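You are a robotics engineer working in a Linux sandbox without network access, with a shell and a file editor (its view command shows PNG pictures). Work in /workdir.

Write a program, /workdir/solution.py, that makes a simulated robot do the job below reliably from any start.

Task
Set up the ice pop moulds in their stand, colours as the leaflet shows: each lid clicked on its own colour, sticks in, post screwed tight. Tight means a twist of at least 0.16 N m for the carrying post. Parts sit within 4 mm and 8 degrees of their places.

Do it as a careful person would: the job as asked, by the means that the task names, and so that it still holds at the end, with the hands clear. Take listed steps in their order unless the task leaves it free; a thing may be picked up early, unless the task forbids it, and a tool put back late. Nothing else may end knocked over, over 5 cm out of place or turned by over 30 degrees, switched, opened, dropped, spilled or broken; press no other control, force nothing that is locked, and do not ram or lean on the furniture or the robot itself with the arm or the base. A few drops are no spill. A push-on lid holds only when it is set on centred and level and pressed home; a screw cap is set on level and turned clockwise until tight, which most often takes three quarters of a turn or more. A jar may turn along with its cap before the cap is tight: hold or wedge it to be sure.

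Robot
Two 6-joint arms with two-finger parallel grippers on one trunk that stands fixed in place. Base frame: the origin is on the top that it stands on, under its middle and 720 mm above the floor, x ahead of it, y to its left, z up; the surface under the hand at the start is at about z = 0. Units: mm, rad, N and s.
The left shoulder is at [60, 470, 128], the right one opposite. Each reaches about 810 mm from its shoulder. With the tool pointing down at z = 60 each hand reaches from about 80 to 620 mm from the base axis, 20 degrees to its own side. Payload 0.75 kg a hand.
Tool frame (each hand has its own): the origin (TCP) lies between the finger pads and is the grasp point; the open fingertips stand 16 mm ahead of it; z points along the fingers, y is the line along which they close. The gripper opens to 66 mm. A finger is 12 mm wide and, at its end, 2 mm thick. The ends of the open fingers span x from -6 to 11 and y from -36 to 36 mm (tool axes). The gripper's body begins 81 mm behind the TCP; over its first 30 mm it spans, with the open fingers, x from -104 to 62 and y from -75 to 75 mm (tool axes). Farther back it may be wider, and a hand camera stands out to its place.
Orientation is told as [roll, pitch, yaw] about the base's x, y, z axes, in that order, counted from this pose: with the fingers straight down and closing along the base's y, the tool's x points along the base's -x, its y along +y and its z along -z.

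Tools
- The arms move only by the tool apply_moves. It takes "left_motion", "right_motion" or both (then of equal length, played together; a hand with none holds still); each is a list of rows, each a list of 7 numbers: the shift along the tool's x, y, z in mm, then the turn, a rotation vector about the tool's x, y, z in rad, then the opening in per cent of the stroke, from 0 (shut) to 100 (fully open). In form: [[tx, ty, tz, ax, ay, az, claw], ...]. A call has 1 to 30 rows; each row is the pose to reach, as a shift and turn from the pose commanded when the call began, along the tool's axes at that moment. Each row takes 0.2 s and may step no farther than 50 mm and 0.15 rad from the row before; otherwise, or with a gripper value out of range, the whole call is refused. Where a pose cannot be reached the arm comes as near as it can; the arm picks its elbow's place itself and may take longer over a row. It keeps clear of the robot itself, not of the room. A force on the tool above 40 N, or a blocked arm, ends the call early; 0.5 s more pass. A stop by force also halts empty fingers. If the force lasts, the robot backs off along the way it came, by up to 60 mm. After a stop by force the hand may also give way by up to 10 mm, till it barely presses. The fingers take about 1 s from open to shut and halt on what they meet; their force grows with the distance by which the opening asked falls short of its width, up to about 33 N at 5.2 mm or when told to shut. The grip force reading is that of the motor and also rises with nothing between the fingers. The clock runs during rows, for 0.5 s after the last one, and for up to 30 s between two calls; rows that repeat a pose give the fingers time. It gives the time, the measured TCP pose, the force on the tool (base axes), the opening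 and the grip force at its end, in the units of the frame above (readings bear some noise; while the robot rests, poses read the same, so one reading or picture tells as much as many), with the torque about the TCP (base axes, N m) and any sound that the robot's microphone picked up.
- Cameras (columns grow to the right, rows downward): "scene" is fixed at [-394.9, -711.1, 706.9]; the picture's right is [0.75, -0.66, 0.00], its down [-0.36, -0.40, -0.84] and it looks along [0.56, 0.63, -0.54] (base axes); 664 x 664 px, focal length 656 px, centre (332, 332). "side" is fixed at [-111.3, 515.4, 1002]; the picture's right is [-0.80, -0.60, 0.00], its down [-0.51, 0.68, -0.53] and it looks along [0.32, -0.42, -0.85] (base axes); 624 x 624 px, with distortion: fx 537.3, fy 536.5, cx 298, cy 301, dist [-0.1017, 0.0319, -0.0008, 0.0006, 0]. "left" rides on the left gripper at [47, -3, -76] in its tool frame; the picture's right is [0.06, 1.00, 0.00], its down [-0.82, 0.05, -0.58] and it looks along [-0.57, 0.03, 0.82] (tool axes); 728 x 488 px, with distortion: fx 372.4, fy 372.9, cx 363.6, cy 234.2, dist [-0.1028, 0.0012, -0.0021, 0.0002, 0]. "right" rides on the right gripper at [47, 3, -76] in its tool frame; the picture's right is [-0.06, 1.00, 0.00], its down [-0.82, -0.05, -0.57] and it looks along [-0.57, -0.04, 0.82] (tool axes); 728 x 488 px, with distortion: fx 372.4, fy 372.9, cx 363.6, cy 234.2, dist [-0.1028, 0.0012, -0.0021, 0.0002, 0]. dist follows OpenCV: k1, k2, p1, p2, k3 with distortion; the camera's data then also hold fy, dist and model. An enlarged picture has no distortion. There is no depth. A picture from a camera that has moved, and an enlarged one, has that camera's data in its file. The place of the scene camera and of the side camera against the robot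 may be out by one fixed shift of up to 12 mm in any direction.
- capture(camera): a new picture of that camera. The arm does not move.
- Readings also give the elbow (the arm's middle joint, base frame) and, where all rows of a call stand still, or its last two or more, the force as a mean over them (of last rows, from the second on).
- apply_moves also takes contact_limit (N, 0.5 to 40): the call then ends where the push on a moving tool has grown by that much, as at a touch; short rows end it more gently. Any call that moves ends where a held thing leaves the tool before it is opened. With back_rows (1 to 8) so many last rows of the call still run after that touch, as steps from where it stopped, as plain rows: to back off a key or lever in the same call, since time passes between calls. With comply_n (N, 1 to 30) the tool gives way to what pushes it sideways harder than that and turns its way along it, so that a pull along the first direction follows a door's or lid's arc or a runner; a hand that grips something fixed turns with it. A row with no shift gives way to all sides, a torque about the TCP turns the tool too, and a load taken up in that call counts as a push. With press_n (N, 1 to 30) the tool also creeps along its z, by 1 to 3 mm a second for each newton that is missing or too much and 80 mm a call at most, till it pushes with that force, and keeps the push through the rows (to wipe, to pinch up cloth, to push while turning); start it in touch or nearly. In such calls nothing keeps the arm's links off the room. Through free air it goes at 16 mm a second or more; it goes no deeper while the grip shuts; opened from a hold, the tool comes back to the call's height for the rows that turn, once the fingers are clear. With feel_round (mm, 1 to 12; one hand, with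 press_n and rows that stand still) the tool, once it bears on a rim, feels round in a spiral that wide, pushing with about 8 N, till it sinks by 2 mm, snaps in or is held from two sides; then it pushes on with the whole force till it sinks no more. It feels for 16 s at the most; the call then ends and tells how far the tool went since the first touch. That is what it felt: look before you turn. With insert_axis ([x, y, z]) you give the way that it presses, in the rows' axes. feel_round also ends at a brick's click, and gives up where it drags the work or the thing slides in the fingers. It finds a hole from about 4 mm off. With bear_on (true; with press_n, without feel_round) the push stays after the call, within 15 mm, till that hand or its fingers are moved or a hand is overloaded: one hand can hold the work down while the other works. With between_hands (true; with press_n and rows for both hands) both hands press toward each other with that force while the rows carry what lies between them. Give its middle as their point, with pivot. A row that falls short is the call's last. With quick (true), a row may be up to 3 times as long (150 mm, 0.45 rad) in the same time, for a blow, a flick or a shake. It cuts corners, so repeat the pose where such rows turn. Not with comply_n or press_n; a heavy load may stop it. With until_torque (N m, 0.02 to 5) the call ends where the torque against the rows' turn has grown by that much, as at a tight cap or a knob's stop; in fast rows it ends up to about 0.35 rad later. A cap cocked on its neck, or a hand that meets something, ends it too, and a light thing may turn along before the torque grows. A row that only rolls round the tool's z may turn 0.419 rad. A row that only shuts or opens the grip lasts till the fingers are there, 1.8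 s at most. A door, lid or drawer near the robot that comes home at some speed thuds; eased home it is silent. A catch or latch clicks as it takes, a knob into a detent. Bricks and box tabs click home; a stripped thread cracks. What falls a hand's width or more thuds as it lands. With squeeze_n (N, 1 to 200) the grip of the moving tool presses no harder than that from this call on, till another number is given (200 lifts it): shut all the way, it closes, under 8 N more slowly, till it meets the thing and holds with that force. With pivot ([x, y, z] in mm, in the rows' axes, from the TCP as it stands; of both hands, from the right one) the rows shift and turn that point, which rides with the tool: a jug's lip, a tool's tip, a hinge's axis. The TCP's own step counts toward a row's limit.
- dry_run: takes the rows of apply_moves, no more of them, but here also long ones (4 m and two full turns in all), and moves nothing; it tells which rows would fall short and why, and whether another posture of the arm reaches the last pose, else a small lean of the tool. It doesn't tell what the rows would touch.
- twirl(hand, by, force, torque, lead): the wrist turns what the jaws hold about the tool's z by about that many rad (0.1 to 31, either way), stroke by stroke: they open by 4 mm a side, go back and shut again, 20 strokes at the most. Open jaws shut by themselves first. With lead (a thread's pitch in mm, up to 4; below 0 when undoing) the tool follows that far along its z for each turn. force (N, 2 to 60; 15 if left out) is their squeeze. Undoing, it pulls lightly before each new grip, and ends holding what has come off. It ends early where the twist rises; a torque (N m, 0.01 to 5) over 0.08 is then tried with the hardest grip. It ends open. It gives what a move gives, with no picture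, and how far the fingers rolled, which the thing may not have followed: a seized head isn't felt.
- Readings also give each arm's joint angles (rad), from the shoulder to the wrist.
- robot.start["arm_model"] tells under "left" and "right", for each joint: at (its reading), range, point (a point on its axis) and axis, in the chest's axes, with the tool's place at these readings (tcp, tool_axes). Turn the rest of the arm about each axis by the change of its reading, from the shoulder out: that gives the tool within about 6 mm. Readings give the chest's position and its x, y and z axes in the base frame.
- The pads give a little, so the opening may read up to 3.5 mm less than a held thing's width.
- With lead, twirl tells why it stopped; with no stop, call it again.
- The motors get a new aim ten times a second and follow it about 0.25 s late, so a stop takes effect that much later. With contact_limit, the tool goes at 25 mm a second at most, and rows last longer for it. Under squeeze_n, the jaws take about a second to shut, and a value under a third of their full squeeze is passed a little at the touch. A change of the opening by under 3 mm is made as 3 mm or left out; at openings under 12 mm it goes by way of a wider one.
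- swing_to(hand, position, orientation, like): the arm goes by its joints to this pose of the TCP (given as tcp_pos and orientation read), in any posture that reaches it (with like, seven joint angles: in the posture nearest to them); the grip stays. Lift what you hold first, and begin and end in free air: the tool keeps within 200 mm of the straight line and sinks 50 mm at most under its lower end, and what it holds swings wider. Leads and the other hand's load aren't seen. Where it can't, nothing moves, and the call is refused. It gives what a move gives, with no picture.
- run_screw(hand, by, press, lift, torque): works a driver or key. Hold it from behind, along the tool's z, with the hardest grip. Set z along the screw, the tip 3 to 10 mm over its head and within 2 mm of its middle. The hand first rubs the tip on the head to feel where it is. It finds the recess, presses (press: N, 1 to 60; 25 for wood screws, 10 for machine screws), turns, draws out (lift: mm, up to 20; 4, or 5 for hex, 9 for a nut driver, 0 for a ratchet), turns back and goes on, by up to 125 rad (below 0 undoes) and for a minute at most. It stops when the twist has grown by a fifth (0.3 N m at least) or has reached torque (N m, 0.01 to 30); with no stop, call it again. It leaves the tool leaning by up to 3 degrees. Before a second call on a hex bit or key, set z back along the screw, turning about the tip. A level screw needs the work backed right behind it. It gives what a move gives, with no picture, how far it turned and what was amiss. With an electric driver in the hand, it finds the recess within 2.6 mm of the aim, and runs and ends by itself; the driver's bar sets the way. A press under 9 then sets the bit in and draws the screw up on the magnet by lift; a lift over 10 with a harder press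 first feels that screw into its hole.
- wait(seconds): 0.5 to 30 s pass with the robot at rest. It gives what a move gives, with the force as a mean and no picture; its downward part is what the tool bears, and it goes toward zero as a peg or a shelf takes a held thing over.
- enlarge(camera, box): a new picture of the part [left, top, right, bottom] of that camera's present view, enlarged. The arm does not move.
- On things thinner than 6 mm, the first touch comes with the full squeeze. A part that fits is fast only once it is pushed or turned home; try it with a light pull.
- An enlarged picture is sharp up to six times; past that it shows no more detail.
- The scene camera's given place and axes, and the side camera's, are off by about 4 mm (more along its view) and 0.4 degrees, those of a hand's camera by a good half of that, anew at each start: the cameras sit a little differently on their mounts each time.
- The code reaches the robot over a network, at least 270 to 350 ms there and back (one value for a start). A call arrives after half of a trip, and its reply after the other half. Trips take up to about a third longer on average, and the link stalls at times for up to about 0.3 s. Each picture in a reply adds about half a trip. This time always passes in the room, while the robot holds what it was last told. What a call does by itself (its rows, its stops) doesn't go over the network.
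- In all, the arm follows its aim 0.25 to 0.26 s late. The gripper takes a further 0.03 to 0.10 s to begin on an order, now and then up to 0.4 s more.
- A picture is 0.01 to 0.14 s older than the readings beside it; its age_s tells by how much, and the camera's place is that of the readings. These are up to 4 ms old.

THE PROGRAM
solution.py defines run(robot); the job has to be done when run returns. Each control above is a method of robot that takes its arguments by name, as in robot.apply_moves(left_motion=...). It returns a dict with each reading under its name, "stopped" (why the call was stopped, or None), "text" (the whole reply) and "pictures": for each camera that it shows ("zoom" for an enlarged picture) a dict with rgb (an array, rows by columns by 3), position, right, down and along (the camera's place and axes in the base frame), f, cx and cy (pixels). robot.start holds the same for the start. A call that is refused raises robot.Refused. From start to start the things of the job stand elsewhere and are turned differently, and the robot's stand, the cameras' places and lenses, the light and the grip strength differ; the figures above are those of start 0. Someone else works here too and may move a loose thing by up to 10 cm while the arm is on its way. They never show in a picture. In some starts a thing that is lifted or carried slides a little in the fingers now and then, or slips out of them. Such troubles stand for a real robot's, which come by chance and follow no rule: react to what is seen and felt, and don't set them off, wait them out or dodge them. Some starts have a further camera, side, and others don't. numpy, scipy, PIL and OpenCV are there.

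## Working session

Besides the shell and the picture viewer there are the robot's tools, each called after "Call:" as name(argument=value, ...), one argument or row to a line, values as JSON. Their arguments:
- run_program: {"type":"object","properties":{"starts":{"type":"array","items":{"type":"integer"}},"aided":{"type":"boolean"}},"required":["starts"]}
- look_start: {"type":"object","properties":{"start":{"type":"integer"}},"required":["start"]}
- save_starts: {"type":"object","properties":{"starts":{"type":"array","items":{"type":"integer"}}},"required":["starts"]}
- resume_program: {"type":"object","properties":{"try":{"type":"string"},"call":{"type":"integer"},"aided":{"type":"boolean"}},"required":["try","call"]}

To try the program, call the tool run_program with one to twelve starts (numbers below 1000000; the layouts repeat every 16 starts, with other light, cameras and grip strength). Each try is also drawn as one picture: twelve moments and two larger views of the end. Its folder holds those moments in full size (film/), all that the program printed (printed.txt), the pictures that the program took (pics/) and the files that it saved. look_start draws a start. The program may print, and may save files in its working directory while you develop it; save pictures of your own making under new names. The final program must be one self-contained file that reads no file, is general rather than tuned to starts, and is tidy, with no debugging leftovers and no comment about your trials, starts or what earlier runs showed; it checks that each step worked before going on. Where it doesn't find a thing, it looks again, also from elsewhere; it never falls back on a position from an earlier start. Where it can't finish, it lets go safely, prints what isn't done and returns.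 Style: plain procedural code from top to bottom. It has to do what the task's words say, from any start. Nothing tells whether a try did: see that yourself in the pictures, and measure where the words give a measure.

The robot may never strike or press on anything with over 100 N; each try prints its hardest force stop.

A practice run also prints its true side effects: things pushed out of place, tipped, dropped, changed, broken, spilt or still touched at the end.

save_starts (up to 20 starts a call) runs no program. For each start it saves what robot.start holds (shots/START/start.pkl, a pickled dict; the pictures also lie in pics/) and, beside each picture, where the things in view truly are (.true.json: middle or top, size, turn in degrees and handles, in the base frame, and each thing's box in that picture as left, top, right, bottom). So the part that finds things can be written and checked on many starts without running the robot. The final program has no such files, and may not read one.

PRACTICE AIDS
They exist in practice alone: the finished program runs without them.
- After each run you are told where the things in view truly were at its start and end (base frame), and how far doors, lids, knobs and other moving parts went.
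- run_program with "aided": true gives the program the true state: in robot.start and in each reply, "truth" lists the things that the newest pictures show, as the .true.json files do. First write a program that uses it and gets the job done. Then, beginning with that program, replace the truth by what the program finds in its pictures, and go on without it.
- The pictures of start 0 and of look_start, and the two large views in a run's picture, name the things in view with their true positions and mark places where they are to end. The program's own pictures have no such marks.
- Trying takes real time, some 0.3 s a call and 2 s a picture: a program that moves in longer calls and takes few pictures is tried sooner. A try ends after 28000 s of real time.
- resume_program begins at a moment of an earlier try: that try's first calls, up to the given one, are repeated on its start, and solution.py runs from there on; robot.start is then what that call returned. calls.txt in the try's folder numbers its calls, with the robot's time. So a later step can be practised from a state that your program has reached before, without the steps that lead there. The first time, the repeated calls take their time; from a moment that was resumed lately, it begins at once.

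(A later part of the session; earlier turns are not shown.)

```bash
cd /workdir; cat src/h_survey.py src/i_plan.py
```

```text
# ---------------------------------------------------------------- calibration and survey

SURE = dict(mould=0.65, lid=0.65, post=0.65, stick=0.45)
LOOSE_PARTS = [(c + " " + kind, kind, c) for kind in ("mould", "lid") for c in COLOURS] + [("post", "post", "dark")]


def calibrate_mount(view):
    """Find where a hand's camera sits, from the edges of the fingers in its picture."""
    hand = view["camera"]
    tips = shape([finger(view["width"], side, FINGER_TIP) for side in (-1, 1)])
    knuckles = shape([finger(view["width"], side, ((-14, -5, 40, 8, 60), (-70, -15, 40, 0, 60))) for side in (-1, 1)])
    found = fit([view], tips, "dark", view["tool"], view["T"], (1.6, 1.6, 3.5, 0.003, 0.003, 0.003),
                [[(knuckles, view["tool"], 0)]])
    if found["quality"] > 0.7:
        arms[hand]["mount"] = inv(found["T"]) @ view["T"]
        open_views[hand] = correct_view(view)
    return found["quality"] > 0.7


def sight_stand(view):
    """Fit the stand in a view whose camera may be some degrees off."""
    form, T = FORMS["stand"], things["stand"]["T"]
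    fingers = screens_for(view, things)
    pivot = view["tool"] @ shift(0, 0, -HAND_LENGTH)
    fits = []
    for spread in (0.012, 0.03, 0.06):
        rough = fit([view], form, None, T, pivot, (8, 8, 8, spread, spread, spread), [fingers])
        fits.append(fit([view], form, None, rough["T"], rough["T"] @ shift(0, 0, PLATE), (4, 4, 4, 0.04, 0.04, 0.04),
                        [fingers], False))
        if fits[-1]["quality"] > 0.8:
            break
    return max(fits, key=lambda f: f["count"] * f["quality"])


def solve_offsets(sightings):
    """The joints' offsets and the stand's place that explain the sightings (view, pose in the camera, weights)."""
    T = things["stand"]["T"]
    begin = np.r_[T[:2, 3], heading(T), np.zeros(12)]
    spread = np.r_[12, 12, 0.03, np.full(12, 0.05)]
    top = shift(0, 0, PLATE)

    def residuals(x):
        out = [(x - begin) / spread]
        for view, C, W in sightings:
            hand = view["camera"]
            seen = forward(hand, view["read"] + x[3:].reshape(2, 6)[HANDS.index(hand)]) @ arms[hand]["mount"] @ C
            out.append(W @ untwist(inv(flat(*x[:3]) @ top) @ seen @ top))
        return np.concatenate(out)

    x = least_squares(residuals, np.r_[begin[:3], arms["left"]["offset"], arms["right"]["offset"]],
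                      x_scale=spread, loss="soft_l1", f_scale=2).x
    things["stand"]["T"] = flat(*x[:3])
    for hand, offset in zip(HANDS, x[3:].reshape(2, 6)):
        arms[hand]["offset"] = offset


def calibrate_arms(robot):
    """Look at the stand from unlike postures and work out how far each joint's reading is off."""
    sightings, views = [], []
    for hand in HANDS:
        postures = np.array([joints_for(hand, T) for T in lookouts(hand)])
        novelty, good = np.ones(len(postures)), 0
        for _ in range(9):
            marks = apply(things["stand"]["T"], [(x, y, PLATE) for x in (-130, -60, 0, 60, 130) for y in (-65, 0, 65)])
            k, view = look_out(robot, hand, sight(open_views[hand], marks).mean(1) * novelty)
            novelty *= 1 - 0.9 * np.exp(-norm((postures - postures[k]) * (2, 1.5, 1.5, 1, 1, 0.8), axis=1) ** 2 / 1.5)
            found = sight_stand(view)
            views.append(view)
            if found["quality"] > 0.6 and found["count"] > 50:
                spread = inv(found["info"] + np.diag([0.01] * 3 + [100] * 3)) + np.diag([0.6 ** 2] * 3 + [0.003 ** 2] * 3)
                sightings.append((view, inv(view["T"]) @ found["T"], np.linalg.cholesky(inv(spread)).T))
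                solve_offsets(sightings)
                good += 1
            if good == 5:
                break
        if good < 3:
            raise Failed("the %s hand's camera cannot make out the stand" % hand)
    return [correct_view(view) for view in views]


def sweep(robot, views, hand, count):
    """Take more pictures with one hand, of the parts of the table that the views show least."""
    P = TABLE[::13, ::13].reshape(-1, 3) + (0, 0, 15)
    P = P[(P[:, 0] < 620) & (abs(P[:, 1]) < 600)]
    P = P[[min(distance(t["form"], t["T"], p[None]) for t in things.values() if t["colour"] is None) > 5 for p in P]]
    table = sight(open_views[hand], P)
    seen = sum(visible(v, P) * ~hidden(v["T"][:3, 3], P, screens_for(v)) * (norm(P - v["T"][:3, 3], axis=1) < 520)
               for v in views if v["camera"] in HANDS) + np.zeros(len(P))
    for _ in range(count):
        k, view = look_out(robot, hand, table @ 0.3 ** seen)
        views.append(view)
        seen += np.minimum(3 * table[k], 1)
        table[k] = 0


def align_fixed(view):
    """Put a fixed camera's place right by the stand in its picture."""
    T = things["stand"]["T"]
    found = fit([view], FORMS["stand"], None, T, view["T"], (7, 7, 9, 0.005, 0.005, 0.005), [[]])
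    if found["quality"] > 0.6:
        fixed_cameras[view["camera"]] = T @ inv(found["T"]) @ view["T"]
    correct_view(view)


def face_stand(views):
    """Turn the stand's frame so that its y points to its front: the side with the blue label, else the nearer one."""
    T = things["stand"]["T"]
    if T[0, 1] > 0:
        T = T @ HALF_TURN
    label = np.array([(x, 72, z) for x in range(-40, 41, 5) for z in (9, 13, 17, 21)])
    near, far = (colours_at(views, apply(U, label), ["blue"], []).mean() for U in (T, T @ HALF_TURN))
    things["stand"]["T"] = T @ HALF_TURN if far > 2 * near + 0.1 else T


def find_the_rest(views):
    """Enter those things that the views show and that are not known yet; it gives the names of the missing ones."""
    missing = []
    for name, form, z in (("block", FULL_BLOCK, 41), ("tray", FORMS["tray"], 23)):
        if name not in things:
            found = find_flat(views, name, form, z)
            if found["quality"] > 0.75 and found["seen"] > 0.3:
                add_thing(name, name, level(found["T"]))
            else:
                missing.append(name)
    if "block" in things and not guests("block"):
        for name, seat in zip(STICKS, STICK_SEATS):
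            add_thing(name, "stick", seat, None, "block")
    for name, kind, colour in LOOSE_PARTS:
        if name not in things:
            T, sure = find_loose(views, name, kind, colour)
            if sure > SURE[kind]:
                add_thing(name, kind, T, colour)
            else:
                missing.append(name)
    return missing


def survey(robot, order):
    """Calibrate the cameras and arms, find all things, and fill in the colours in the order of the slots."""
    set_up_arms(robot.start)
    add_thing("robot", "robot", np.eye(4))
    for hand in HANDS:
        take_aim(robot, hand)
        calibrate_mount(make_view(robot.start["pictures"][hand], hand))
        park(robot, hand)
        if hand not in open_views and not calibrate_mount(look(robot, hand)):
            raise Failed("the %s hand's camera cannot make out the fingers" % hand)
    fixed = [look(robot, camera) for camera in robot.start["pictures"] if camera not in HANDS]
    found = max((find_flat([view], "stand", FORMS["stand"], PLATE) for view in fixed), key=lambda f: f["quality"] * f["seen"] ** 0.5)
    add_thing("stand", "stand", level(found["T"]))
    views = calibrate_arms(robot)
    for view in fixed:
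        align_fixed(view)
    views += fixed
    for count in (4, 3, 3, 3):
        for hand in HANDS[::-1]:
            sweep(robot, views, hand, count)
        if not order:
            T, colours, sure = find_leaflet(views)
            if sure < 0.5:
                continue
            order += colours
            add_thing("leaflet", "leaflet", level(T))
            face_stand(views)
        missing = find_the_rest(views)
        if not missing:
            return
    if not order:
        raise Failed("the leaflet cannot be read")
    for name, kind, colour in LOOSE_PARTS:
        if name in missing:
            add_thing(name, kind, things["stand"]["T"], colour)
            lose(name, True)


# ---------------------------------------------------------------- choosing grips

GRIP_HEIGHT = dict(mould=86, lid=13, stick=94, post=68)
TIPS_PAST = dict(mould=10, lid=2.8, stick=10, post=7)
WIDTHS = dict(mould=(56, 32), lid=(56, 32), stick=(19.6, 7.8), post=(None, 16))
DEPTH = dict(mould=PLATE - MOULD_SEAT, lid=LID_PLUG, stick=STICK_BLADE, post=3.0)
ENDWISE_COST = dict(mould=0.2, lid=0.2, stick=0.9, post=0)
PAD_MIDDLE, SPARE, HOVER, BACK = 4.0, 10.0, 22.0, 50.0
ONE_GO = 2.2

setbacks = collections.defaultdict(list)


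def pad_point(kind):
    return np.array([PAD_MIDDLE, 0, 16 - TIPS_PAST[kind]])


@functools.lru_cache(None)
def grips(kind):
    """The ways to hold a part: (hand, the tool's pose in the part's frame, width, cost)."""
    found = []
    tilts = (52, 60, 68, 76, 90, 110) if kind == "post" else (0, 5, 10, 16, 24, 34, 45, 57, 70, 90, 110, 135, 157, 180)
    for axis, sign, tilt in itertools.product((0, 1), (1, -1), sorted({s * t for t in tilts for s in (1, -1)} - {-180})):
        width = WIDTHS[kind][axis]
        if width is None:
            continue
        R = rot_z(np.pi / 2 * (sign - axis * sign if axis == 0 else 1 - sign)) @ rot_y(np.radians(tilt)) @ FINGERS_DOWN
        G = pose(R, (0, 0, GRIP_HEIGHT[kind])) @ shift(*-pad_point(kind))
        if gap(hand_shape(round(width + SPARE)), G, FORMS[kind], np.eye(4)) > 1.5:
            found += [(hand, G, width, ENDWISE_COST[kind] * (axis == 0)) for hand in HANDS]
    return found


def fitting_cost(hand, kind, G):
    """The cost of fitting a part in this grip: the camera should see its foot, and a lid wants a straight push."""
    camera = G @ arms[hand]["mount"]
    view = dict(open_views[hand], T=camera)
    along_stick = kind == "stick" and angle(camera[:3, 3], UP) < 0.12
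    blind = along_stick or not in_picture(view, np.array([(0, 0, 0), (0, 0, -15)]), 20).all()
    return 2.5 * blind + (kind == "lid") * (angle(G[:3, 2], -UP) / 0.24) ** 2


def seat_pose(place):
    """A place is (host, the pose in the host's frame), or with no host a pose on the table."""
    host, T = place
    return things[host]["T"] @ T if host else T


def probes(kind, place, G):
    """The tool's poses for taking or leaving a part: at it, backed off, and lifted."""
    at = seat_pose(place) @ G
    lift = (DEPTH[kind] if place[0] else 0) + HOVER
    return np.array([at, at @ shift(0, 0, -BACK / 2), at @ shift(0, 0, -BACK), shift(0, 0, lift) @ at])


def reach_cost(hand, tools):
    least = leeway(hand, joints_for(hand, tools)).min(0)
    lean = np.arccos(np.clip(-tools[0, :, 2, 2], -1, 1))
    return np.where((least > 0.02) & (lean < 1.4), 3 * np.maximum(0.2 - least, 0) + (lean / 0.75) ** 2, np.inf)


def setback_cost(name, tools):
    """The cost of those tool poses at which something has gone wrong with this part before."""
    return sum(0.7 * (norm((tools - T) * (100, 100, 100, 1), axis=(1, 2)) < 20) for T in setbacks[name])


def crowding_cost(name, place, hand, G, width, needed=1):
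    """The cost of other things coming near the hand at a place, or hiding the place from its camera."""
    kind, but = things[name]["kind"], [other for other in things if rides_on(other, name)]
    marks = apply(seat_pose(place), np.vstack([ring(12, 6, DEPTH[kind] + 3), ring(5, 3, GRIP_HEIGHT[kind])]))
    screens = [(t["form"], t["T"], 1.0) for other, t in things.items() if other not in but]
    least, shade = 8.0, 0.0
    for T in probes(kind, place, G):
        least = min(least, clearance(hand, T, width + SPARE, None, but))
        if least < needed:
            return np.inf
        shade += hidden((T @ arms[hand]["mount"])[:3, 3], marks, screens).mean()
    return 0.06 * (8 - least) ** 2 + shade


def table_places(name):
    """Free places on the table, between the two arms, where a part can be put down to be gripped anew."""
    kind, form = things[name]["kind"], things[name]["form"]
    rests = RESTS[kind][:2] if kind == "lid" and things[name]["T"][2, 2] < -0.5 else RESTS[kind][:1]
    others = [t for other, t in things.items() if other != name]
    spots = list(itertools.product(range(110, 171, 30), range(-120, 121, 30)))
    spots += list(itertools.product((110, 190, 270, 350, 430), (-360, -270, -190, 190, 270, 360)))
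    places = []
    for (x, y), rest in itertools.product(spots, rests):
        column = np.array([(x, y, 5.0), (x, y, 50.0)])
        room = min(distance(t["form"], t["T"], column, 90.0) for t in others)
        for yaw in np.radians(np.arange(0, 360, 30)) if room > 30 else ():
            T = flat(x, y, yaw) @ rest
            if room > norm(apply(rest, form["corners"])[:, :2], axis=1).max() + 14 or \
                    min(gap(form, T, t["form"], t["T"]) for t in others) > 14:
                places.append((None, T))
    return places


def cheapest_chain(cost, goals, relay):
    """The cheapest row of (place, grip) entries that leads from the first place to one of the next so many."""
    held, chains = cost[0], [[(0, g)] for g in range(cost.shape[1])]
    best = (np.inf, None)
    for _ in range(3):
        total = held + cost
        via, arrival = total.argmin(1), total.min(1)
        p = 1 + arrival[1:goals + 1].argmin()
        if arrival[p] < best[0]:
            best = (arrival[p], chains[via[p]] + [(p, via[p])])
        arrival[:goals + 1] = np.inf
        total = arrival[:, None] + cost + relay
        held = total.min(0)
        chains = [chains[via[p]] + [(p, via[p]), (p, g)] for g, p in enumerate(total.argmin(0))]
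    return best


def plan(name, goals, relays):
    """The first leg of the best way to bring a part to one of the goals: (cost, hand, grip, width, place), or None."""
    thing = things[name]
    kind = thing["kind"]
    choices = grips(kind) + [(hand, inv(arm["grip"]), arm["span"], 0) for hand, arm in arms.items() if arm["holds"] == name]
    here = place_of(name)
    fitting = np.array([fitting_cost(hand, kind, G) for hand, G, _, _ in choices])
    G, left = np.array([c[1] for c in choices]), np.array([c[0] == "left" for c in choices])
    rows, crowding = [], {}
    for places in ([here] + goals, None):
        places = places or [here] + goals + relays + table_places(name)
        for place in places[len(rows):]:
            row = np.array([c[3] for c in choices]) + (fitting if place[0] and rows else 0)
            row += setback_cost(name, seat_pose(place) @ G)
            row[left] += reach_cost("left", probes(kind, place, G[left]))
            row[~left] += reach_cost("right", probes(kind, place, G[~left]))
            rows.append(row)
        cost = np.array(rows)
        if len(choices) > len(grips(kind)):
            cost[0], cost[0, -1], crowding[0, len(choices) - 1] = np.inf, 0, 0
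        for entry, more in crowding.items():
            cost[entry] += more
        while True:
            total, chain = cheapest_chain(cost, len(goals), 1.5)
            unknown = [entry for entry in chain or () if entry not in crowding]
            if not unknown:
                break
            p, g = unknown[0] if unknown[0][0] == 0 else unknown[-1]
            crowding[p, g] = crowding_cost(name, places[p], *choices[g][:3])
            cost[p, g] += crowding[p, g]
        if total < ONE_GO:
            break
    return chain and (total, *choices[chain[0][1]][:3], places[chain[1][0]])
```

```bash
cd /workdir; cat src/j_watch.py src/k_act.py
```

```text
# ---------------------------------------------------------------- keeping track of things

def looks_of(name):
    """The shape that a thing shows, and the names of the things that make it up."""
    if things[name]["kind"] == "mould" and guests(name):
        return FORMS["capped"], [name] + guests(name)
    return things[name]["form"], [name]


def exposure(hand, T, name):
    """The share of a thing's outline that a hand's camera would see from the tool pose T."""
    arm = arms[hand]
    form, but = looks_of(name)
    view = dict(open_views[hand], T=T @ arm["mount"], tool=T, width=arm["width"])
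    screens = screens_for(view, but + [arm["holds"]])
    if arm["holds"]:
        screens.append((things[arm["holds"]]["form"], T @ arm["grip"], 2.0))
    edge = outline(view, form, things[name]["T"], screens, 100)
    return len(edge["X"]) / edge["whole"]


def refit(view, name, sigma, T=None, coarse=True):
    """Fit a thing anew and, if it was seen well, take over its pose; sigma is (sideways, up, tilt, turn)."""
    thing = things[name]
    form, but = looks_of(name)
    T = thing["T"] if T is None else T
    side, up, tilt, turn = sigma
    top = apply(T, (0, 0, PLATE if name == "stand" else GRIP_HEIGHT.get(thing["kind"], 40)))
    found = fit([view], form, thing["colour"], T, shift(*top), (side, side, up, tilt, tilt, turn),
                [screens_for(view, but)], coarse)
    seen = found["quality"] > (0.4 if name == "post" else 0.5 if thing["colour"] else 0.6) and found["count"] > 20
    if seen:
        move_thing(name, found["T"])
    return seen


def sight_thing(view, name, rough):
    """Measure a thing from close by, and its holder along with it; it tells whether the thing is there."""
    thing, host = things[name], things[name]["host"]
    if name in ("stand", "block"):
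        return refit(view, name, (4.5, 2, 0.012, 0.02) if rough else (2, 1.5, 0.012, 0.012), level(thing["T"]))
    if host is None:
        return refit(view, name, (6, 3, 0.025, 0.12) if rough else (2, 1.5, 0.02, 0.03))
    if thing["kind"] == "lid":
        return sight_thing(view, host, rough)
    if thing["kind"] == "post" or host not in ("stand", "block"):
        seen = sight_thing(view, host, rough)
        return (seen or not rough) and refit(view, name, (1.2, 0.6, 0.02, 0.03), things[host]["T"] @ thing["seat"])
    holder = level(things[host]["T"]) if rough else things[host]["T"]
    if not refit(view, name, (4, 2, 0.015, 0.03) if rough else (1.5, 1.2, 0.015, 0.025), holder @ thing["seat"]):
        return False
    found, top = thing["T"], (0, 0, GRIP_HEIGHT[thing["kind"]])
    move_thing(host, shift(*apply(found, top) - apply(holder @ thing["seat"], top)) @ holder)
    move_thing(name, found)
    return True


def sight_load(view, rough):
    """Measure how the held thing sits in the fingers."""
    arm = arms[view["camera"]]
    name = arm["holds"]
    thing = things[name]
    pivot = view["tool"] @ shift(*pad_point(thing["kind"]))
    sigma = np.array((1.2, 0.4, 1.2, 0.012, 0.025, 0.012))
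    for wider in (1, 4) if rough else (0.6, 2, 4):
        found = fit([view], thing["form"], thing["colour"], view["tool"] @ arm["grip"], pivot,
                    sigma * (wider, 1, wider, 1, wider, 1), [screens_for(view, [name])])
        if found["quality"] > (0.4 if name == "post" else 0.7 if thing["colour"] else 0.55) and found["count"] > 20:
            arm["grip"] = inv(view["tool"]) @ found["T"]
            move_thing(name, found["T"])
            return True
    return False


def is_loose(name):
    thing = things[name]
    return thing["kind"] in RESTS and thing["host"] is None and all(arm["holds"] != name for arm in arms.values())


def strays(view):
    """The colours of those patches on the table that no known thing explains."""
    found = []
    known = [(t["form"], t["T"], 8.0) for t in things.values()]
    for colour in COLOURS:
        for patch in patches(view, colour):
            spot = at_height(view, centroid(patch), 0)
            if cv2.contourArea(patch) > 400 and norm(spot - view["T"][:3, 3]) < 330 and spot[0, 0] > -60 \
                    and not hidden(view["T"][:3, 3], spot, known)[0]:
                found.append(colour)
    return found


def sight_neighbours(view, name):
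    """Measure the loose parts round a thing anew; those that have been moved count as lost."""
    for other in [n for n in things if n != name and is_loose(n) and norm(middle_of(n) - middle_of(name)) < 140]:
        thing = things[other]
        in_view = (weight_in(view, apply(thing["T"], thing["form"]["paint"]), [other]) > 0).mean()
        if in_view > 0.6 and not sight_thing(view, other, True):
            lose(other, False)
    for colour in strays(view):
        for other in [n for n in things if n != name and is_loose(n) and things[n]["colour"] == colour]:
            lose(other, False)


def recall_part(views, name):
    """Enter a lost part again if the views show it."""
    part = lost[name]
    T, sure = find_loose(views, name, part["kind"], part["colour"], part["fallen"])
    if sure > SURE[part["kind"]]:
        add_thing(name, part["kind"], T, part["colour"])
        del lost[name]


def nearer_hand(point):
    """The hand to look at a point with: the nearer one, unless it holds something."""
    return min(HANDS, key=lambda hand: norm(point - SHOULDERS[hand]) + 400 * bool(arms[hand]["holds"]))


def look_about(robot, point, count):
    """Look at the table round a point, from one side after another; after each look it yields the views so far."""
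    hand = nearer_hand(point)
    P = np.vstack([circle(r, 15, *point[:2], n=6 + r // 10) for r in (10, 50, 100, 150)])
    table, seen, views = sight(open_views[hand], P), np.zeros(len(P)), []
    for _ in range(count):
        k, view = look_out(robot, hand, table @ 0.4 ** seen)
        views.append(view)
        seen += np.minimum(3 * table[k], 1)
        table[norm(lookouts(hand)[:, :3, 3] - lookouts(hand)[k, :3, 3], axis=1) < 5] = 0
        yield views


def find_again(robot, name):
    """Look for a lost part, first round its last place and then all over the table."""
    lost[name]["searches"] += 1
    for views in look_about(robot, apply(lost[name]["T"], lost[name]["form"]["middle"]), 4):
        if len(views) > 1:
            recall_part(views, name)
        if name not in lost:
            return
    for hand in HANDS:
        if not arms[hand]["holds"]:
            sweep(robot, views, hand, 5)
            recall_part(views + [look(robot, camera) for camera in fixed_cameras], name)
            if name not in lost:
                return
    lost[name]["fallen"] = True
    raise Failed("the %s cannot be found" % name)


def find_holder_again(robot, name):
    """Look for the stand or the block round its last place, and take its contents along."""
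    old = things[name]["T"]
    for views in look_about(robot, old[:3, 3], 4):
        if sight_thing(views[-1], name, True):
            return
        inside = {other: things.pop(other) for other in [n for n in things if n != name and rides_on(n, name)]}
        found = find_flat(views, name, things[name]["form"], PLATE if name == "stand" else 41)
        things.update(inside)
        if found["quality"] > 0.55 and norm(found["T"][:3, 3] - old[:3, 3]) < 150:
            T = level(found["T"])
            move_thing(name, T @ HALF_TURN if name == "stand" and T[:3, 0] @ old[:3, 0] < 0 else T)
            return
    raise Failed("the %s cannot be found" % name)


# ---------------------------------------------------------------- picking and placing

def squared_up(grip, kind):
    """The pose of a part in the tool's frame once the fingers have centred and straightened it."""
    axis = abs(grip[1, :2]).argmax()
    across = grip[:3, axis] * np.sign(grip[1, axis])
    if kind == "post":
        across = unit(np.array([0, 1, 0]) - grip[1, 2] * grip[:3, 2])
    point = apply(grip, (0, 0, GRIP_HEIGHT[kind]))
    return shift(point[0], 0, point[2]) @ twist(np.r_[0, 0, 0, np.cross(across, (0, 1, 0))]) @ shift(*-point) @ grip


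def holder_of(name):
    return holder_of(things[name]["host"]) if things[name]["host"] else name


def place_of(name):
    host = things[name]["host"]
    return host, inv(things[host]["T"]) @ things[name]["T"] if host else things[name]["T"]


def back_off(robot, hand):
    glide(robot, hand, tool(hand) @ shift(0, 0, -BACK))


def missed(robot, name):
    """Deal with a thing that is not where it was."""
    holder = holder_of(name)
    if holder in ("stand", "block"):
        find_holder_again(robot, holder)
    else:
        lose(name, False)
    return Failed("the %s is not where it was" % name)


def pick(robot, hand, name, G, width):
    thing, arm = things[name], arms[hand]
    kind, opening = thing["kind"], min(width + SPARE, STROKE)
    arm["claw"] = opening
    travel(robot, hand, thing["T"] @ G @ shift(0, 0, -BACK))
    view = look(robot, hand)
    if not sight_thing(view, name, True):
        raise missed(robot, name)
    sight_neighbours(view, name)
    for other in list(lost):
        recall_part([view], other)
    if crowding_cost(name, place_of(name), hand, G, width, -1) == np.inf:
        raise Failed("there is no room for that grip on the %s" % name)
    at = thing["T"] @ G
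    if norm(apply(inv(at), tool(hand)[:3, 3])[:2]) > 2.5:
        glide(robot, hand, at @ shift(0, 0, -0.7 * BACK))
    check_move(hand, glide(robot, hand, at), at, 6)
    if not sight_thing(look(robot, hand), name, False):
        back_off(robot, hand)
        raise Failed("the %s is not between the fingers" % name)
    settle(robot, hand, thing["T"] @ G, pad_point(kind), 0.9, 2)
    grip = squared_up(inv(tool(hand)) @ thing["T"], kind)
    set_jaws(robot, hand, 0)
    if not width - 5 < arm["width"] < width + 2:
        set_jaws(robot, hand, opening)
        back_off(robot, hand)
        raise Failed("the fingers did not close on the %s" % name)
    up = shift(0, 0, (DEPTH[kind] if thing["host"] else 0) + HOVER) @ tool(hand)
    arm.update(holds=name, grip=grip, span=width)
    thing["host"] = None
    check_move(hand, glide(robot, hand, up, 12, False), up, 10)


def over(hand, place, height):
    """The tool's pose that holds its load at that height over a place."""
    return shift(0, 0, height) @ seat_pose(place) @ inv(arms[hand]["grip"])


def height_over(hand, place):
    return apply(tool(hand), arms[hand]["grip"][:3, 3])[2] - seat_pose(place)[2, 3]


def peeking(hand, T, name):
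    """A pose near T from which the hand's camera sees past its load to a thing."""
    poses = [T @ shift(x, y, 0) for x, y in itertools.product((0, 35, 65), (0, 45, -45, 65, -65))]
    poses = [shift(0, 0, max(T[2, 3] - U[2, 3], 0)) @ U for U in poses]
    worth = [exposure(hand, U, name) - norm(U[:3, 3] - T[:3, 3]) / 400 for U in poses]
    for k in np.argsort(worth)[::-1]:
        if leeway(hand, joints_for(hand, poses[k])) > 0.02 and clearance_now(hand, poses[k]) > 6:
            return poses[k]
    return T


def line_up(robot, hand, place, entry):
    """Bring the load's foot just over a place, guided by the hand's camera."""
    arm = arms[hand]
    load = things[arm["holds"]]
    hover = over(hand, place, entry + HOVER)
    covers = place[0] and load["kind"] == "lid"
    travel(robot, hand, peeking(hand, hover, place[0]) if covers else hover)
    for height, rough in ((6, True), (3, False)):
        if load["kind"] == "stick" and not rough:
            view = look_closely(robot, hand, apply(load["T"], np.vstack([load["form"]["corners"], ring(28, 16, -6)])))
        else:
            view = look(robot, hand)
        if not sight_load(view, rough):
            raise Failed("the %s cannot be made out in the hand" % arm["holds"])
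        if place[0] and (rough or not covers) and not sight_thing(view, place[0], rough) and rough:
            raise missed(robot, place[0])
        if covers and rough:
            travel(robot, hand, over(hand, place, entry + HOVER - 8))
        error = settle(robot, hand, over(hand, place, entry + height), arm["grip"][:3, 3], 1.0 if rough else 0.7, 3)
    if norm(error[:2]) > 3 or abs(error[2]) > 5:
        glide(robot, hand, over(hand, place, entry + HOVER))
        raise Failed("the %s does not come to rest over its place" % arm["holds"])


def lower(robot, hand, place, height, slack):
    """Lower the load to a height over its place; it tells whether it got there."""
    reply = glide(robot, hand, over(hand, place, height), 10, False)
    return not reply["stopped"] and height_over(hand, place) < height + slack


def let_go(robot, hand, place):
    arm = arms[hand]
    name, arm["holds"] = arm["holds"], None
    set_jaws(robot, hand, min(arm["span"] + SPARE, STROKE))
    things[name].update(host=place[0], seat=place[1])
    move_thing(name, seat_pose(place))
    back_off(robot, hand)


def press(robot, hand, force):
    """Push straight down with that force."""
    aim = arms[hand]["aim"]
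    return send(robot, hand, [aim] * 14, press_n=force, insert_axis=(-aim[2, :3]).tolist())


def click_lid(robot, hand, name, G):
    """Press a lid that lies on its mould with the fingertips, on both sides of its slot, until it clicks."""
    lower_corner = np.array([PAD_MIDDLE + np.clip(-40 * G[2, 0], -5, 5), 0, 16])
    for force in (24, 27):
        set_jaws(robot, hand, 0.55 * arms[hand]["span"])
        T = things[name]["T"] @ pose(G[:3, :3], (0, 0, 22)) @ shift(*-lower_corner)
        settle(robot, hand, T, lower_corner)
        del sounds[:]
        press(robot, hand, force)
        back_off(robot, hand)
        if "snap" in sounds:
            return True
        sight_thing(look(robot, hand), name, True)
    return False


def put(robot, hand, place):
    name = arms[hand]["holds"]
    kind = things[name]["kind"]
    entry = DEPTH[kind] if place[0] else 0
    line_up(robot, hand, place, entry)
    del sounds[:]
    steps = dict(mould=(entry - 14, 0), lid=(1,), stick=(entry - 8, 0), post=(-1,))[kind] if place[0] else (-1,)
    for height in steps:
        if not lower(robot, hand, place, height, 4.5):
            glide(robot, hand, over(hand, place, entry + HOVER), 12, False)
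            raise Failed("the %s did not go in" % name)
    if kind == "lid" and place[0]:
        press(robot, hand, 22)
    let_go(robot, hand, place)
    if not sight_thing(look(robot, hand), name, True):
        lose(name, True)
        raise Failed("the %s did not stay in its place" % name)
    if kind == "lid" and place[0] and "snap" not in sounds and not click_lid(robot, hand, name, inv(arms[hand]["grip"])):
        raise Failed("the %s did not click" % name)


def put_down(robot, hand):
    """Leave what a hand holds on the table: at a free place, or failing that right below."""
    arm = arms[hand]
    name = arm["holds"]
    leg = plan(name, table_places(name), [])
    if leg:
        attempt(put, robot, hand, leg[-1])
    if arm["holds"]:
        bottom = shift(0, 0, -3 - apply(things[name]["T"], things[name]["form"]["corners"])[:, 2].min()) @ tool(hand)
        aims = [command(hand, q - arm["offset"], 0) for q in line(hand, tool(hand), bottom)]
        send(robot, hand, spaced(arm["aim"], aims), contact_limit=12)
        let_go(robot, hand, (None, things[name]["T"]))
        lose(name, True)
```

```bash
cd /workdir; cat src/l_job.py; echo ------; cat dev/h.py; echo -----; cat dev/mk.sh dev/exp12.py dev/ed.py dev/log.sh
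```

```text
# ---------------------------------------------------------------- screwing the post on

TIGHT, KNOB_GRIP, KNOB_OPENING = 0.16, 121.0, 44.0
POST_SET_ON, POST_HOME = PLATE + 9, PLATE + 5
STROKE_BEGIN, STROKE_TURN, LEAST_TURN = -2.0, 3.6, 10.0


def on_knob(hand, height=0.0):
    """The tool's pose at that height over the post's knob, with the wrist rolled back for a stroke."""
    q = joints_for(hand, tool_pose(*apply(things["post"]["T"], (0, 0, KNOB_GRIP + height))))
    q[5] = STROKE_BEGIN + arms[hand]["offset"][5]
    return forward(hand, q)


def roll(robot, hand, by, count, **options):
    """Roll the wrist in so many rows; it gives the reply and the torque against a clockwise turn."""
    arm = arms[hand]
    rows = [[0, 0, 0, 0, 0, by * min(k / count, 1), 100 * arm["claw"] / STROKE] for k in range(1, min(count + 4, 31))]
    reply = note(robot.apply_moves(**{hand + "_motion": rows}, **options))
    arm["aim"] = arm["aim"] @ flat(0, 0, by)
    if reply["stopped"] or options:
        take_aim(robot, hand)
    return reply, reply[hand + "_torque"][2]


def sight_post(robot, hand):
    """Measure the stand and the post on it from above; it gives the height of the post's foot."""
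    view = look(robot, hand)
    if not sight_thing(view, "stand", True):
        raise missed(robot, "stand")
    stand = things["stand"]["T"]
    if not refit(view, "post", (0.5, 3, 0.01, 0.01)):
        lose("post", True)
        raise Failed("the post does not stand on its stud")
    height = apply(inv(stand), things["post"]["T"][:3, 3])[2]
    move_thing("post", stand @ shift(0, 0, np.clip(height, POST_HOME - 1, POST_SET_ON + 1)))
    return height


def tighten(robot, hand):
    """Bear on the knob and turn it in small steps; it tells whether the twist came well over what is asked."""
    send(robot, hand, [shift(0, 0, -1.5) @ arms[hand]["aim"]])
    return any(roll(robot, hand, 0.04, 1)[1] > 2 * TIGHT + 0.01 for _ in range(15))


def close_on_knob(robot, hand):
    """Take the knob between the fingers; it tells whether they hold it."""
    glide(robot, hand, on_knob(hand))
    sight_post(robot, hand)
    settle(robot, hand, on_knob(hand))
    set_jaws(robot, hand, 0)
    return 26 < arms[hand]["width"] < 34


def undo_post(robot, hand, by):
    """Turn a post that has jammed on its thread back by at least that much."""
    for _ in range(int(by / STROKE_TURN) + 1):
        roll(robot, hand, STROKE_BEGIN + STROKE_TURN - arms[hand]["read"][5], 12)
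        set_jaws(robot, hand, 0)
        roll(robot, hand, -STROKE_TURN, 26)
        set_jaws(robot, hand, KNOB_OPENING)


def screw_post(robot):
    """Turn the post clockwise by its knob, stroke by stroke, until it is tight."""
    hand = max(HANDS, key=lambda hand: leeway(hand, joints_for(hand, on_knob(hand, 25))))
    arm, post = arms[hand], things["post"]
    arm["claw"] = KNOB_OPENING
    travel(robot, hand, on_knob(hand, 35))
    sight_post(robot, hand)
    for _ in range(11):
        tight = False
        if close_on_knob(robot, hand):
            begin = arm["read"][5]
            stopped = roll(robot, hand, STROKE_TURN, 30, press_n=6, until_torque=0.11)[0]["stopped"]
            tight = stopped and tighten(robot, hand)
            post["turned"] = post.get("turned", 0) + arm["read"][5] - begin
        set_jaws(robot, hand, KNOB_OPENING)
        if tight and post["turned"] > LEAST_TURN:
            break
        if tight:
            undo_post(robot, hand, post.pop("turned") + 1)
        roll(robot, hand, STROKE_BEGIN - arm["read"][5], 12)
    back_off(robot, hand)
    height = sight_post(robot, hand)
    if not tight or height > (POST_SET_ON + POST_HOME) / 2 + 1:
        if height > POST_SET_ON - 1.5:
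            done.discard("post")
        raise Failed("the post did not screw home")


# ---------------------------------------------------------------- the job

MOST_TRIES = 12

tries = collections.Counter()


def both_ways(host, T):
    return [(host, T), (host, T @ HALF_TURN)]


def is_free(place, name):
    """Whether no other part takes up a place."""
    return all(other == name or norm(things[other]["seat"][:3, 3] - place[1][:3, 3]) > 10 for other in guests(place[0]))


def post_tasks(order):
    """A task is (part, goals, places where it may be left on the way)."""
    goals = [("stand", flat(0, 0, yaw, POST_SET_ON)) for yaw in np.radians(np.arange(0, 360, 15))]
    return [] if "post" in done else [("post", goals, [])]


def mould_tasks(order):
    tasks = []
    for k in (2, 5, 1, 4, 0, 3):
        name = order[k] + " mould"
        free = [[place for place in both_ways("stand", slot) if is_free(place, name)] for slot in SLOTS]
        if name not in done and free[k]:
            tasks.append((name, free[k], sum(free[:k] + free[k + 1:], [])))
    return tasks


def lid_tasks(order):
    return [(c + " lid", both_ways(c + " mould", LID_SEAT), []) for c in order
            if c + " mould" in done and c + " lid" not in done]


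def stick_tasks(order):
    """The lid farthest from the block is filled first, if need be by way of a nearer one."""
    lids = sorted((c + " lid" for c in order if c + " lid" in done), key=lambda lid: -norm(middle_of(lid) - middle_of("block")))
    empty = [both_ways(lid, STICK_SEAT) for lid in lids if not guests(lid)]
    if not empty:
        return []
    return [(name, empty[0], sum(empty[1:], [])) for name in STICKS if name not in done]


def next_leg(tasks):
    """The first leg of the first task that can be done in one go, else of the cheapest: (leg, task)."""
    best = None
    for task in tasks:
        leg = plan(*task)
        if leg and (best is None or leg[0] < best[0][0]):
            best = leg, task
            if leg[0] < ONE_GO:
                break
    return best


def carry(robot, name, hand, G, width, place):
    """Pick a part, unless it is held already, and put it in a place; the tool's pose at a failure is kept."""
    if arms[hand]["holds"] != name:
        setbacks[name].append(things[name]["T"] @ G)
        pick(robot, hand, name, G, width)
        setbacks[name].pop()
    setbacks[name].append(over(hand, place, 0))
    put(robot, hand, place)
    setbacks[name].pop()


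def work_off(robot, open_tasks, order):
    """Do the tasks of one step, a leg at a time, until none is left that can be done."""
    last = None
    while True:
        for name in list(lost):
            if name in lost and lost[name]["searches"] < 2:
                attempt(find_again, robot, name)
        tasks = [task for task in open_tasks(order) if task[0] in things and tries[task[0]] < MOST_TRIES]
        busy = [hand for hand in HANDS if arms[hand]["holds"]]
        if busy:
            tasks = [task for task in tasks if task[0] == arms[busy[0]]["holds"]]
        found = next_leg(sorted(tasks, key=lambda task: task[0] != last))
        if found:
            (_, hand, G, width, place), (last, goals, _) = found
            tries[last] += 1
            if attempt(carry, robot, last, hand, G, width, place) and any(place is goal for goal in goals):
                done.add(last)
        elif busy:
            if not attempt(put_down, robot, busy[0]) and arms[busy[0]]["holds"]:
                return
        elif any(is_loose(task[0]) for task in tasks):
            for name in [task[0] for task in tasks if is_loose(task[0])]:
                print("no hand can take the %s as it lies" % name)
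                tries[name] += MOST_TRIES // 3
                lose(name, True)
        elif not any(part["searches"] < 2 for part in lost.values()):
            return


def what_is_left(tight):
    left = [] if tight else ["the post is not screwed tight"]
    for colour in COLOURS:
        if colour + " mould" not in done:
            left.append("the %s mould is not in its slot" % colour)
        if colour + " lid" not in done:
            left.append("the %s lid is not clicked on" % colour)
        if not guests(colour + " lid"):
            left.append("the %s lid has no stick" % colour)
    return left


def run(robot):
    order, tight = [], False
    if attempt(survey, robot, order):
        for _ in range(4):
            work_off(robot, post_tasks, order)
            tight = "post" in done and attempt(screw_post, robot)
            if tight:
                break
        for open_tasks in (mould_tasks, lid_tasks, stick_tasks):
            work_off(robot, open_tasks, order)
    for hand in HANDS:
        attempt(park, robot, hand)
    left = what_is_left(tight)
    print("not done: " + "; ".join(left) if left else "done")
------


# ======== development harness
import pickle,time,os,json
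np.set_printoptions(precision=2,suppress=True,linewidth=200)
def T3(T): return f"({T[0,3]:.1f},{T[1,3]:.1f},{T[2,3]:.1f}|{np.degrees(heading(T)):.1f} t{np.degrees(angle(T[:3,2],UP)):.1f})"
def gd(G): return f"{'xy'[int(abs(G[1,1])>.5)]}{np.degrees(np.arctan2(G[2,0],-G[2,2])):.0f}"
LOGF=open('dev.txt','w');STATE=dict(n=0,clock=0,t0=time.time(),extra={})
def D(*a): print(f"[{STATE['n']} {STATE['clock']:.0f}]",*a,file=LOGF,flush=True)
class Proxy:
    def __init__(s,r): s.r=r;s.start=r.start;s.Refused=r.Refused
    def __getattr__(s,k):
        def f(**kw):
            STATE['n']+=1
            try: o=getattr(s.r,k)(**kw)
            except s.Refused as e: D('REFUSED',k,str(e)[:200]);raise
            STATE['clock']=o.get('clock',STATE['clock']);STATE['last']=o
            known=('stopped','text','pictures','clock','truth','taken','stops so far')
            odd={a:b for a,b in o.items() if a not in known and not a.startswith(('left_','right_','chest','camera','left joints','right joints'))}
            if o.get('stopped') or odd: D('  !!',k,o.get('stopped'),odd)
            if k in('twirl',) or 'feel_round' in kw: D('  text',[l for l in o['text'].split('\n') if not l.startswith(('left_','right_','chest','clock'))])
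            return o
        return f
def draw(view,form,T,im,col,screens=(),most=300,r=12):
    e=outline(view,form,T,screens,most)
    if len(e['X']):
        for u in pixels(view,apply(T,e['X'])): cv2.circle(im,(int(u[0]*16),int(u[1]*16)),r,col,-1,cv2.LINE_AA,4)
def snap(view,tag):
    im=np.ascontiguousarray(view['rgb']).astype(np.uint8).copy()
    for n,t in things.items():
        if n!='robot': draw(view,t['form'],t['T'],im,(255,0,255) if t['colour'] not in('purple','red') else (0,255,255),screens_for(view,[n]),90 if t['kind'] in('lid','mould','stick','post') else 200)
    cv2.putText(im,f"{STATE['n']} {tag}",(4,im.shape[0]-8),0,0.6,(255,255,0),1,cv2.LINE_AA)
    cv2.imwrite(f"s{STATE['n']:04d}.jpg",im[...,::-1],[1,88])
def state():
    return dict(things={n:{k:v for k,v in t.items() if k!='form'} for n,t in things.items()},lost={n:{k:v for k,v in t.items() if k!='form'} for n,t in lost.items()},arms=arms,fixed=fixed_cameras,n=STATE['n'],extra=STATE['extra'],done=done,tries=tries,setbacks=dict(setbacks))
def checkpoint(tag):
    pickle.dump(dict(state(),open=open_views),open(f"ck{STATE['n']:04d}.pkl",'wb'));D('CHECKPOINT',tag,f"real {time.time()-STATE['t0']:.0f}s")
def restore(path,robot,base=None):
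    global view_numbers
    c=pickle.load(open(path,'rb'))
    if 'open' not in c: c['open']=pickle.load(open(base,'rb'))['open']
    lost.update({n:dict(t,form=FORMS[t['kind']]) for n,t in c.get('lost',{}).items()});things.update({n:dict(t,form=FORMS[t['kind']]) for n,t in c['things'].items()});arms.update(c['arms']);fixed_cameras.update(c['fixed']);open_views.update(c['open']);[a.setdefault('span',0) for a in arms.values()];STATE.update(n=c['n'],extra=c['extra']);view_numbers=itertools.count(10000);done.update(c.get('done',()));tries.update(c.get('tries',{}));setbacks.update(c.get('setbacks',{}))
def wrapf(name,show=None,before=None):
    f=globals().get(name)
    if f is None: return
    def g(*a,**k):
        if before: before(*a,**k)
        try: o=f(*a,**k)
        except Failed as e:
            if not hasattr(e,'told'): e.told=1;D('FAILED in',name,e)
            raise
        if show: show(o,*a,**k)
        return o
    globals()[name]=g
VIEW=[None]
def flush_view():
    if VIEW[0] is not None:
        v,n=VIEW[0];m=STATE['n'];STATE['n']=n
        held={a['holds']:things[a['holds']]['T'] for a in arms.values() if a['holds']}
        snap(v,v['camera']);STATE['n']=m;VIEW[0]=None
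def on_look(o,robot,cam):
    VIEW[0]=(o,STATE['n'])
    pickle.dump(dict(state(),view={k:v for k,v in o.items() if k not in('rgb','clear')},png=cv2.imencode('.webp',o['rgb'],[64,101])[1]),open(f"v{STATE['n']:04d}.pkl",'wb'))
wrapf('look',on_look,lambda *a:flush_view())
wrapf('look_closely',lambda o,r,c,P:on_look(o,r,c),lambda *a:flush_view())
wrapf('send',None,lambda *a,**k:flush_view())
def on_fit(o,views,form,*a,**k):
    if STATE.get('fits'): D('    fit',next((n for n,f in FORMS.items() if f is form),'?'),f"q{o['quality']:.2f} n{o['count']} seen{o['seen']:.2f}",o['x'][:3].round(1),np.degrees(o['x'][3:]).round(1))
wrapf('fit',on_fit)
wrapf('settle',lambda o,robot,h,*a,**k:D('  settle',o.round(1),'F',arms[h]['force']))
wrapf('next_leg',lambda o,t:o and D('plan',o[1][0],T3(things[o[1][0]]['T']),f'{o[0][0]:.1f}',o[0][1],gd(o[0][2]),o[0][4][0],T3(seat_pose(o[0][4]))))
wrapf('set_jaws',lambda o,robot,h,w,*a,**k:D('  jaws',h,round(w,1),'->',arms[h]['width'],o[h+'_finger_force']))
wrapf('sight_load',lambda o,v,r:D('  load',o,untwist(arms[v['camera']]['grip'])[:3].round(1),'axis',np.degrees(arms[v['camera']]['grip'][:3,2]).round(1)))
for n_ in('pick','line_up','let_go','find_again','find_holder_again'): wrapf(n_,None,lambda *a,n_=n_,**k:D(n_))
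wrapf('survey',lambda _,r,o:(D('survey',{h:np.degrees(arms[h]['offset']).round(1) for h in HANDS},{n:T3(t['T']) for n,t in things.items()}),STATE.update(fits=1),STATE['extra'].update(order=o),checkpoint('survey')))
wrapf('lose',None,lambda n,f:D('LOST',n,f))
wrapf('recall_part',lambda o,v,n:D('  recall',n,T3(things[n]['T']) if n in things else None))
wrapf('lower',lambda o,r,h,p,z,s:D('  lower',z,'->',round(height_over(h,p),1),o,'F',arms[h]['force']))
wrapf('press',lambda o,r,h,f:D('  press',f,T3(tool(h)),'F',o[h+'_ft_force']),lambda r,h,f:D('  before',T3(tool(h))))
wrapf('put');wrapf('travel');wrapf('carry');wrapf('put_down',None,lambda *a:D('PUT DOWN'))
wrapf('next_leg',None,lambda t:t and (flush_view(),checkpoint('')))
wrapf('roll',lambda o,r,h,by,*a,**k:D('  roll',round(by,2),'q6 %.2f'%arms[h]['read'][5],'M',o[1]))
wrapf('sight_post',lambda o,r,h:D('  post height %.1f'%o,T3(things['stand']['T'])))
wrapf('screw_post',lambda o,r:(flush_view(),STATE['extra'].update(tight=1)))

RESUME=None
real_run,real_survey,real_screw=run,survey,screw_post
def run(robot):
    global survey,screw_post
    robot=Proxy(robot)
    if RESUME:
        def survey(robot,order):
            restore(RESUME,robot);STATE['fits']=1;order+=STATE['extra']['order']
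        def screw_post(robot):
            if not STATE['extra'].get('tight'): real_screw(robot)
    try: real_run(robot)
    except Exception:
        import traceback;D('CRASH',traceback.format_exc());print(traceback.format_exc()[-600:])
    finally: flush_view();D('END',f"real {time.time()-STATE['t0']:.0f}s",{n:T3(t['T']) for n,t in things.items()})

real_print=print
def print(*a,**k):
    if k: return real_print(*a,**k)
    D('PRINT',*a)
    if str(a[0]).startswith(('not done','done')) or 'Traceback' in str(a[0]): real_print(*a)
-----
#!/bin/bash
# usage: mk.sh [extra files] -> solution.py
cd /workdir; cat $(ls src/*.py) "$@" > solution.py; python -m py_compile solution.py && wc -l solution.py
RESUME='/workdir/runs/025_start17/ck0653.pkl'
def sub(f,a,b):
    f='/workdir/src/'+[x for x in __import__('os').listdir('/workdir/src') if x.startswith(f+'_')][0] if len(f)==1 else f
    s=open(f).read();assert s.count(a)==1,(f,a,s.count(a));open(f,'w').write(s.replace(a,b))
#!/bin/bash
cat /workdir/runs/$1/dev.txt | grep -v -e 'fit ' -e 'stops so far' -e CHECKP -e line_up -e 'pick$' -e let_go -e 'load True' -e 'jaws.* [1-9][0-9.]* ->' -e 'roll 0.04' -e 'roll -' | uniq | cut -c1-150
```

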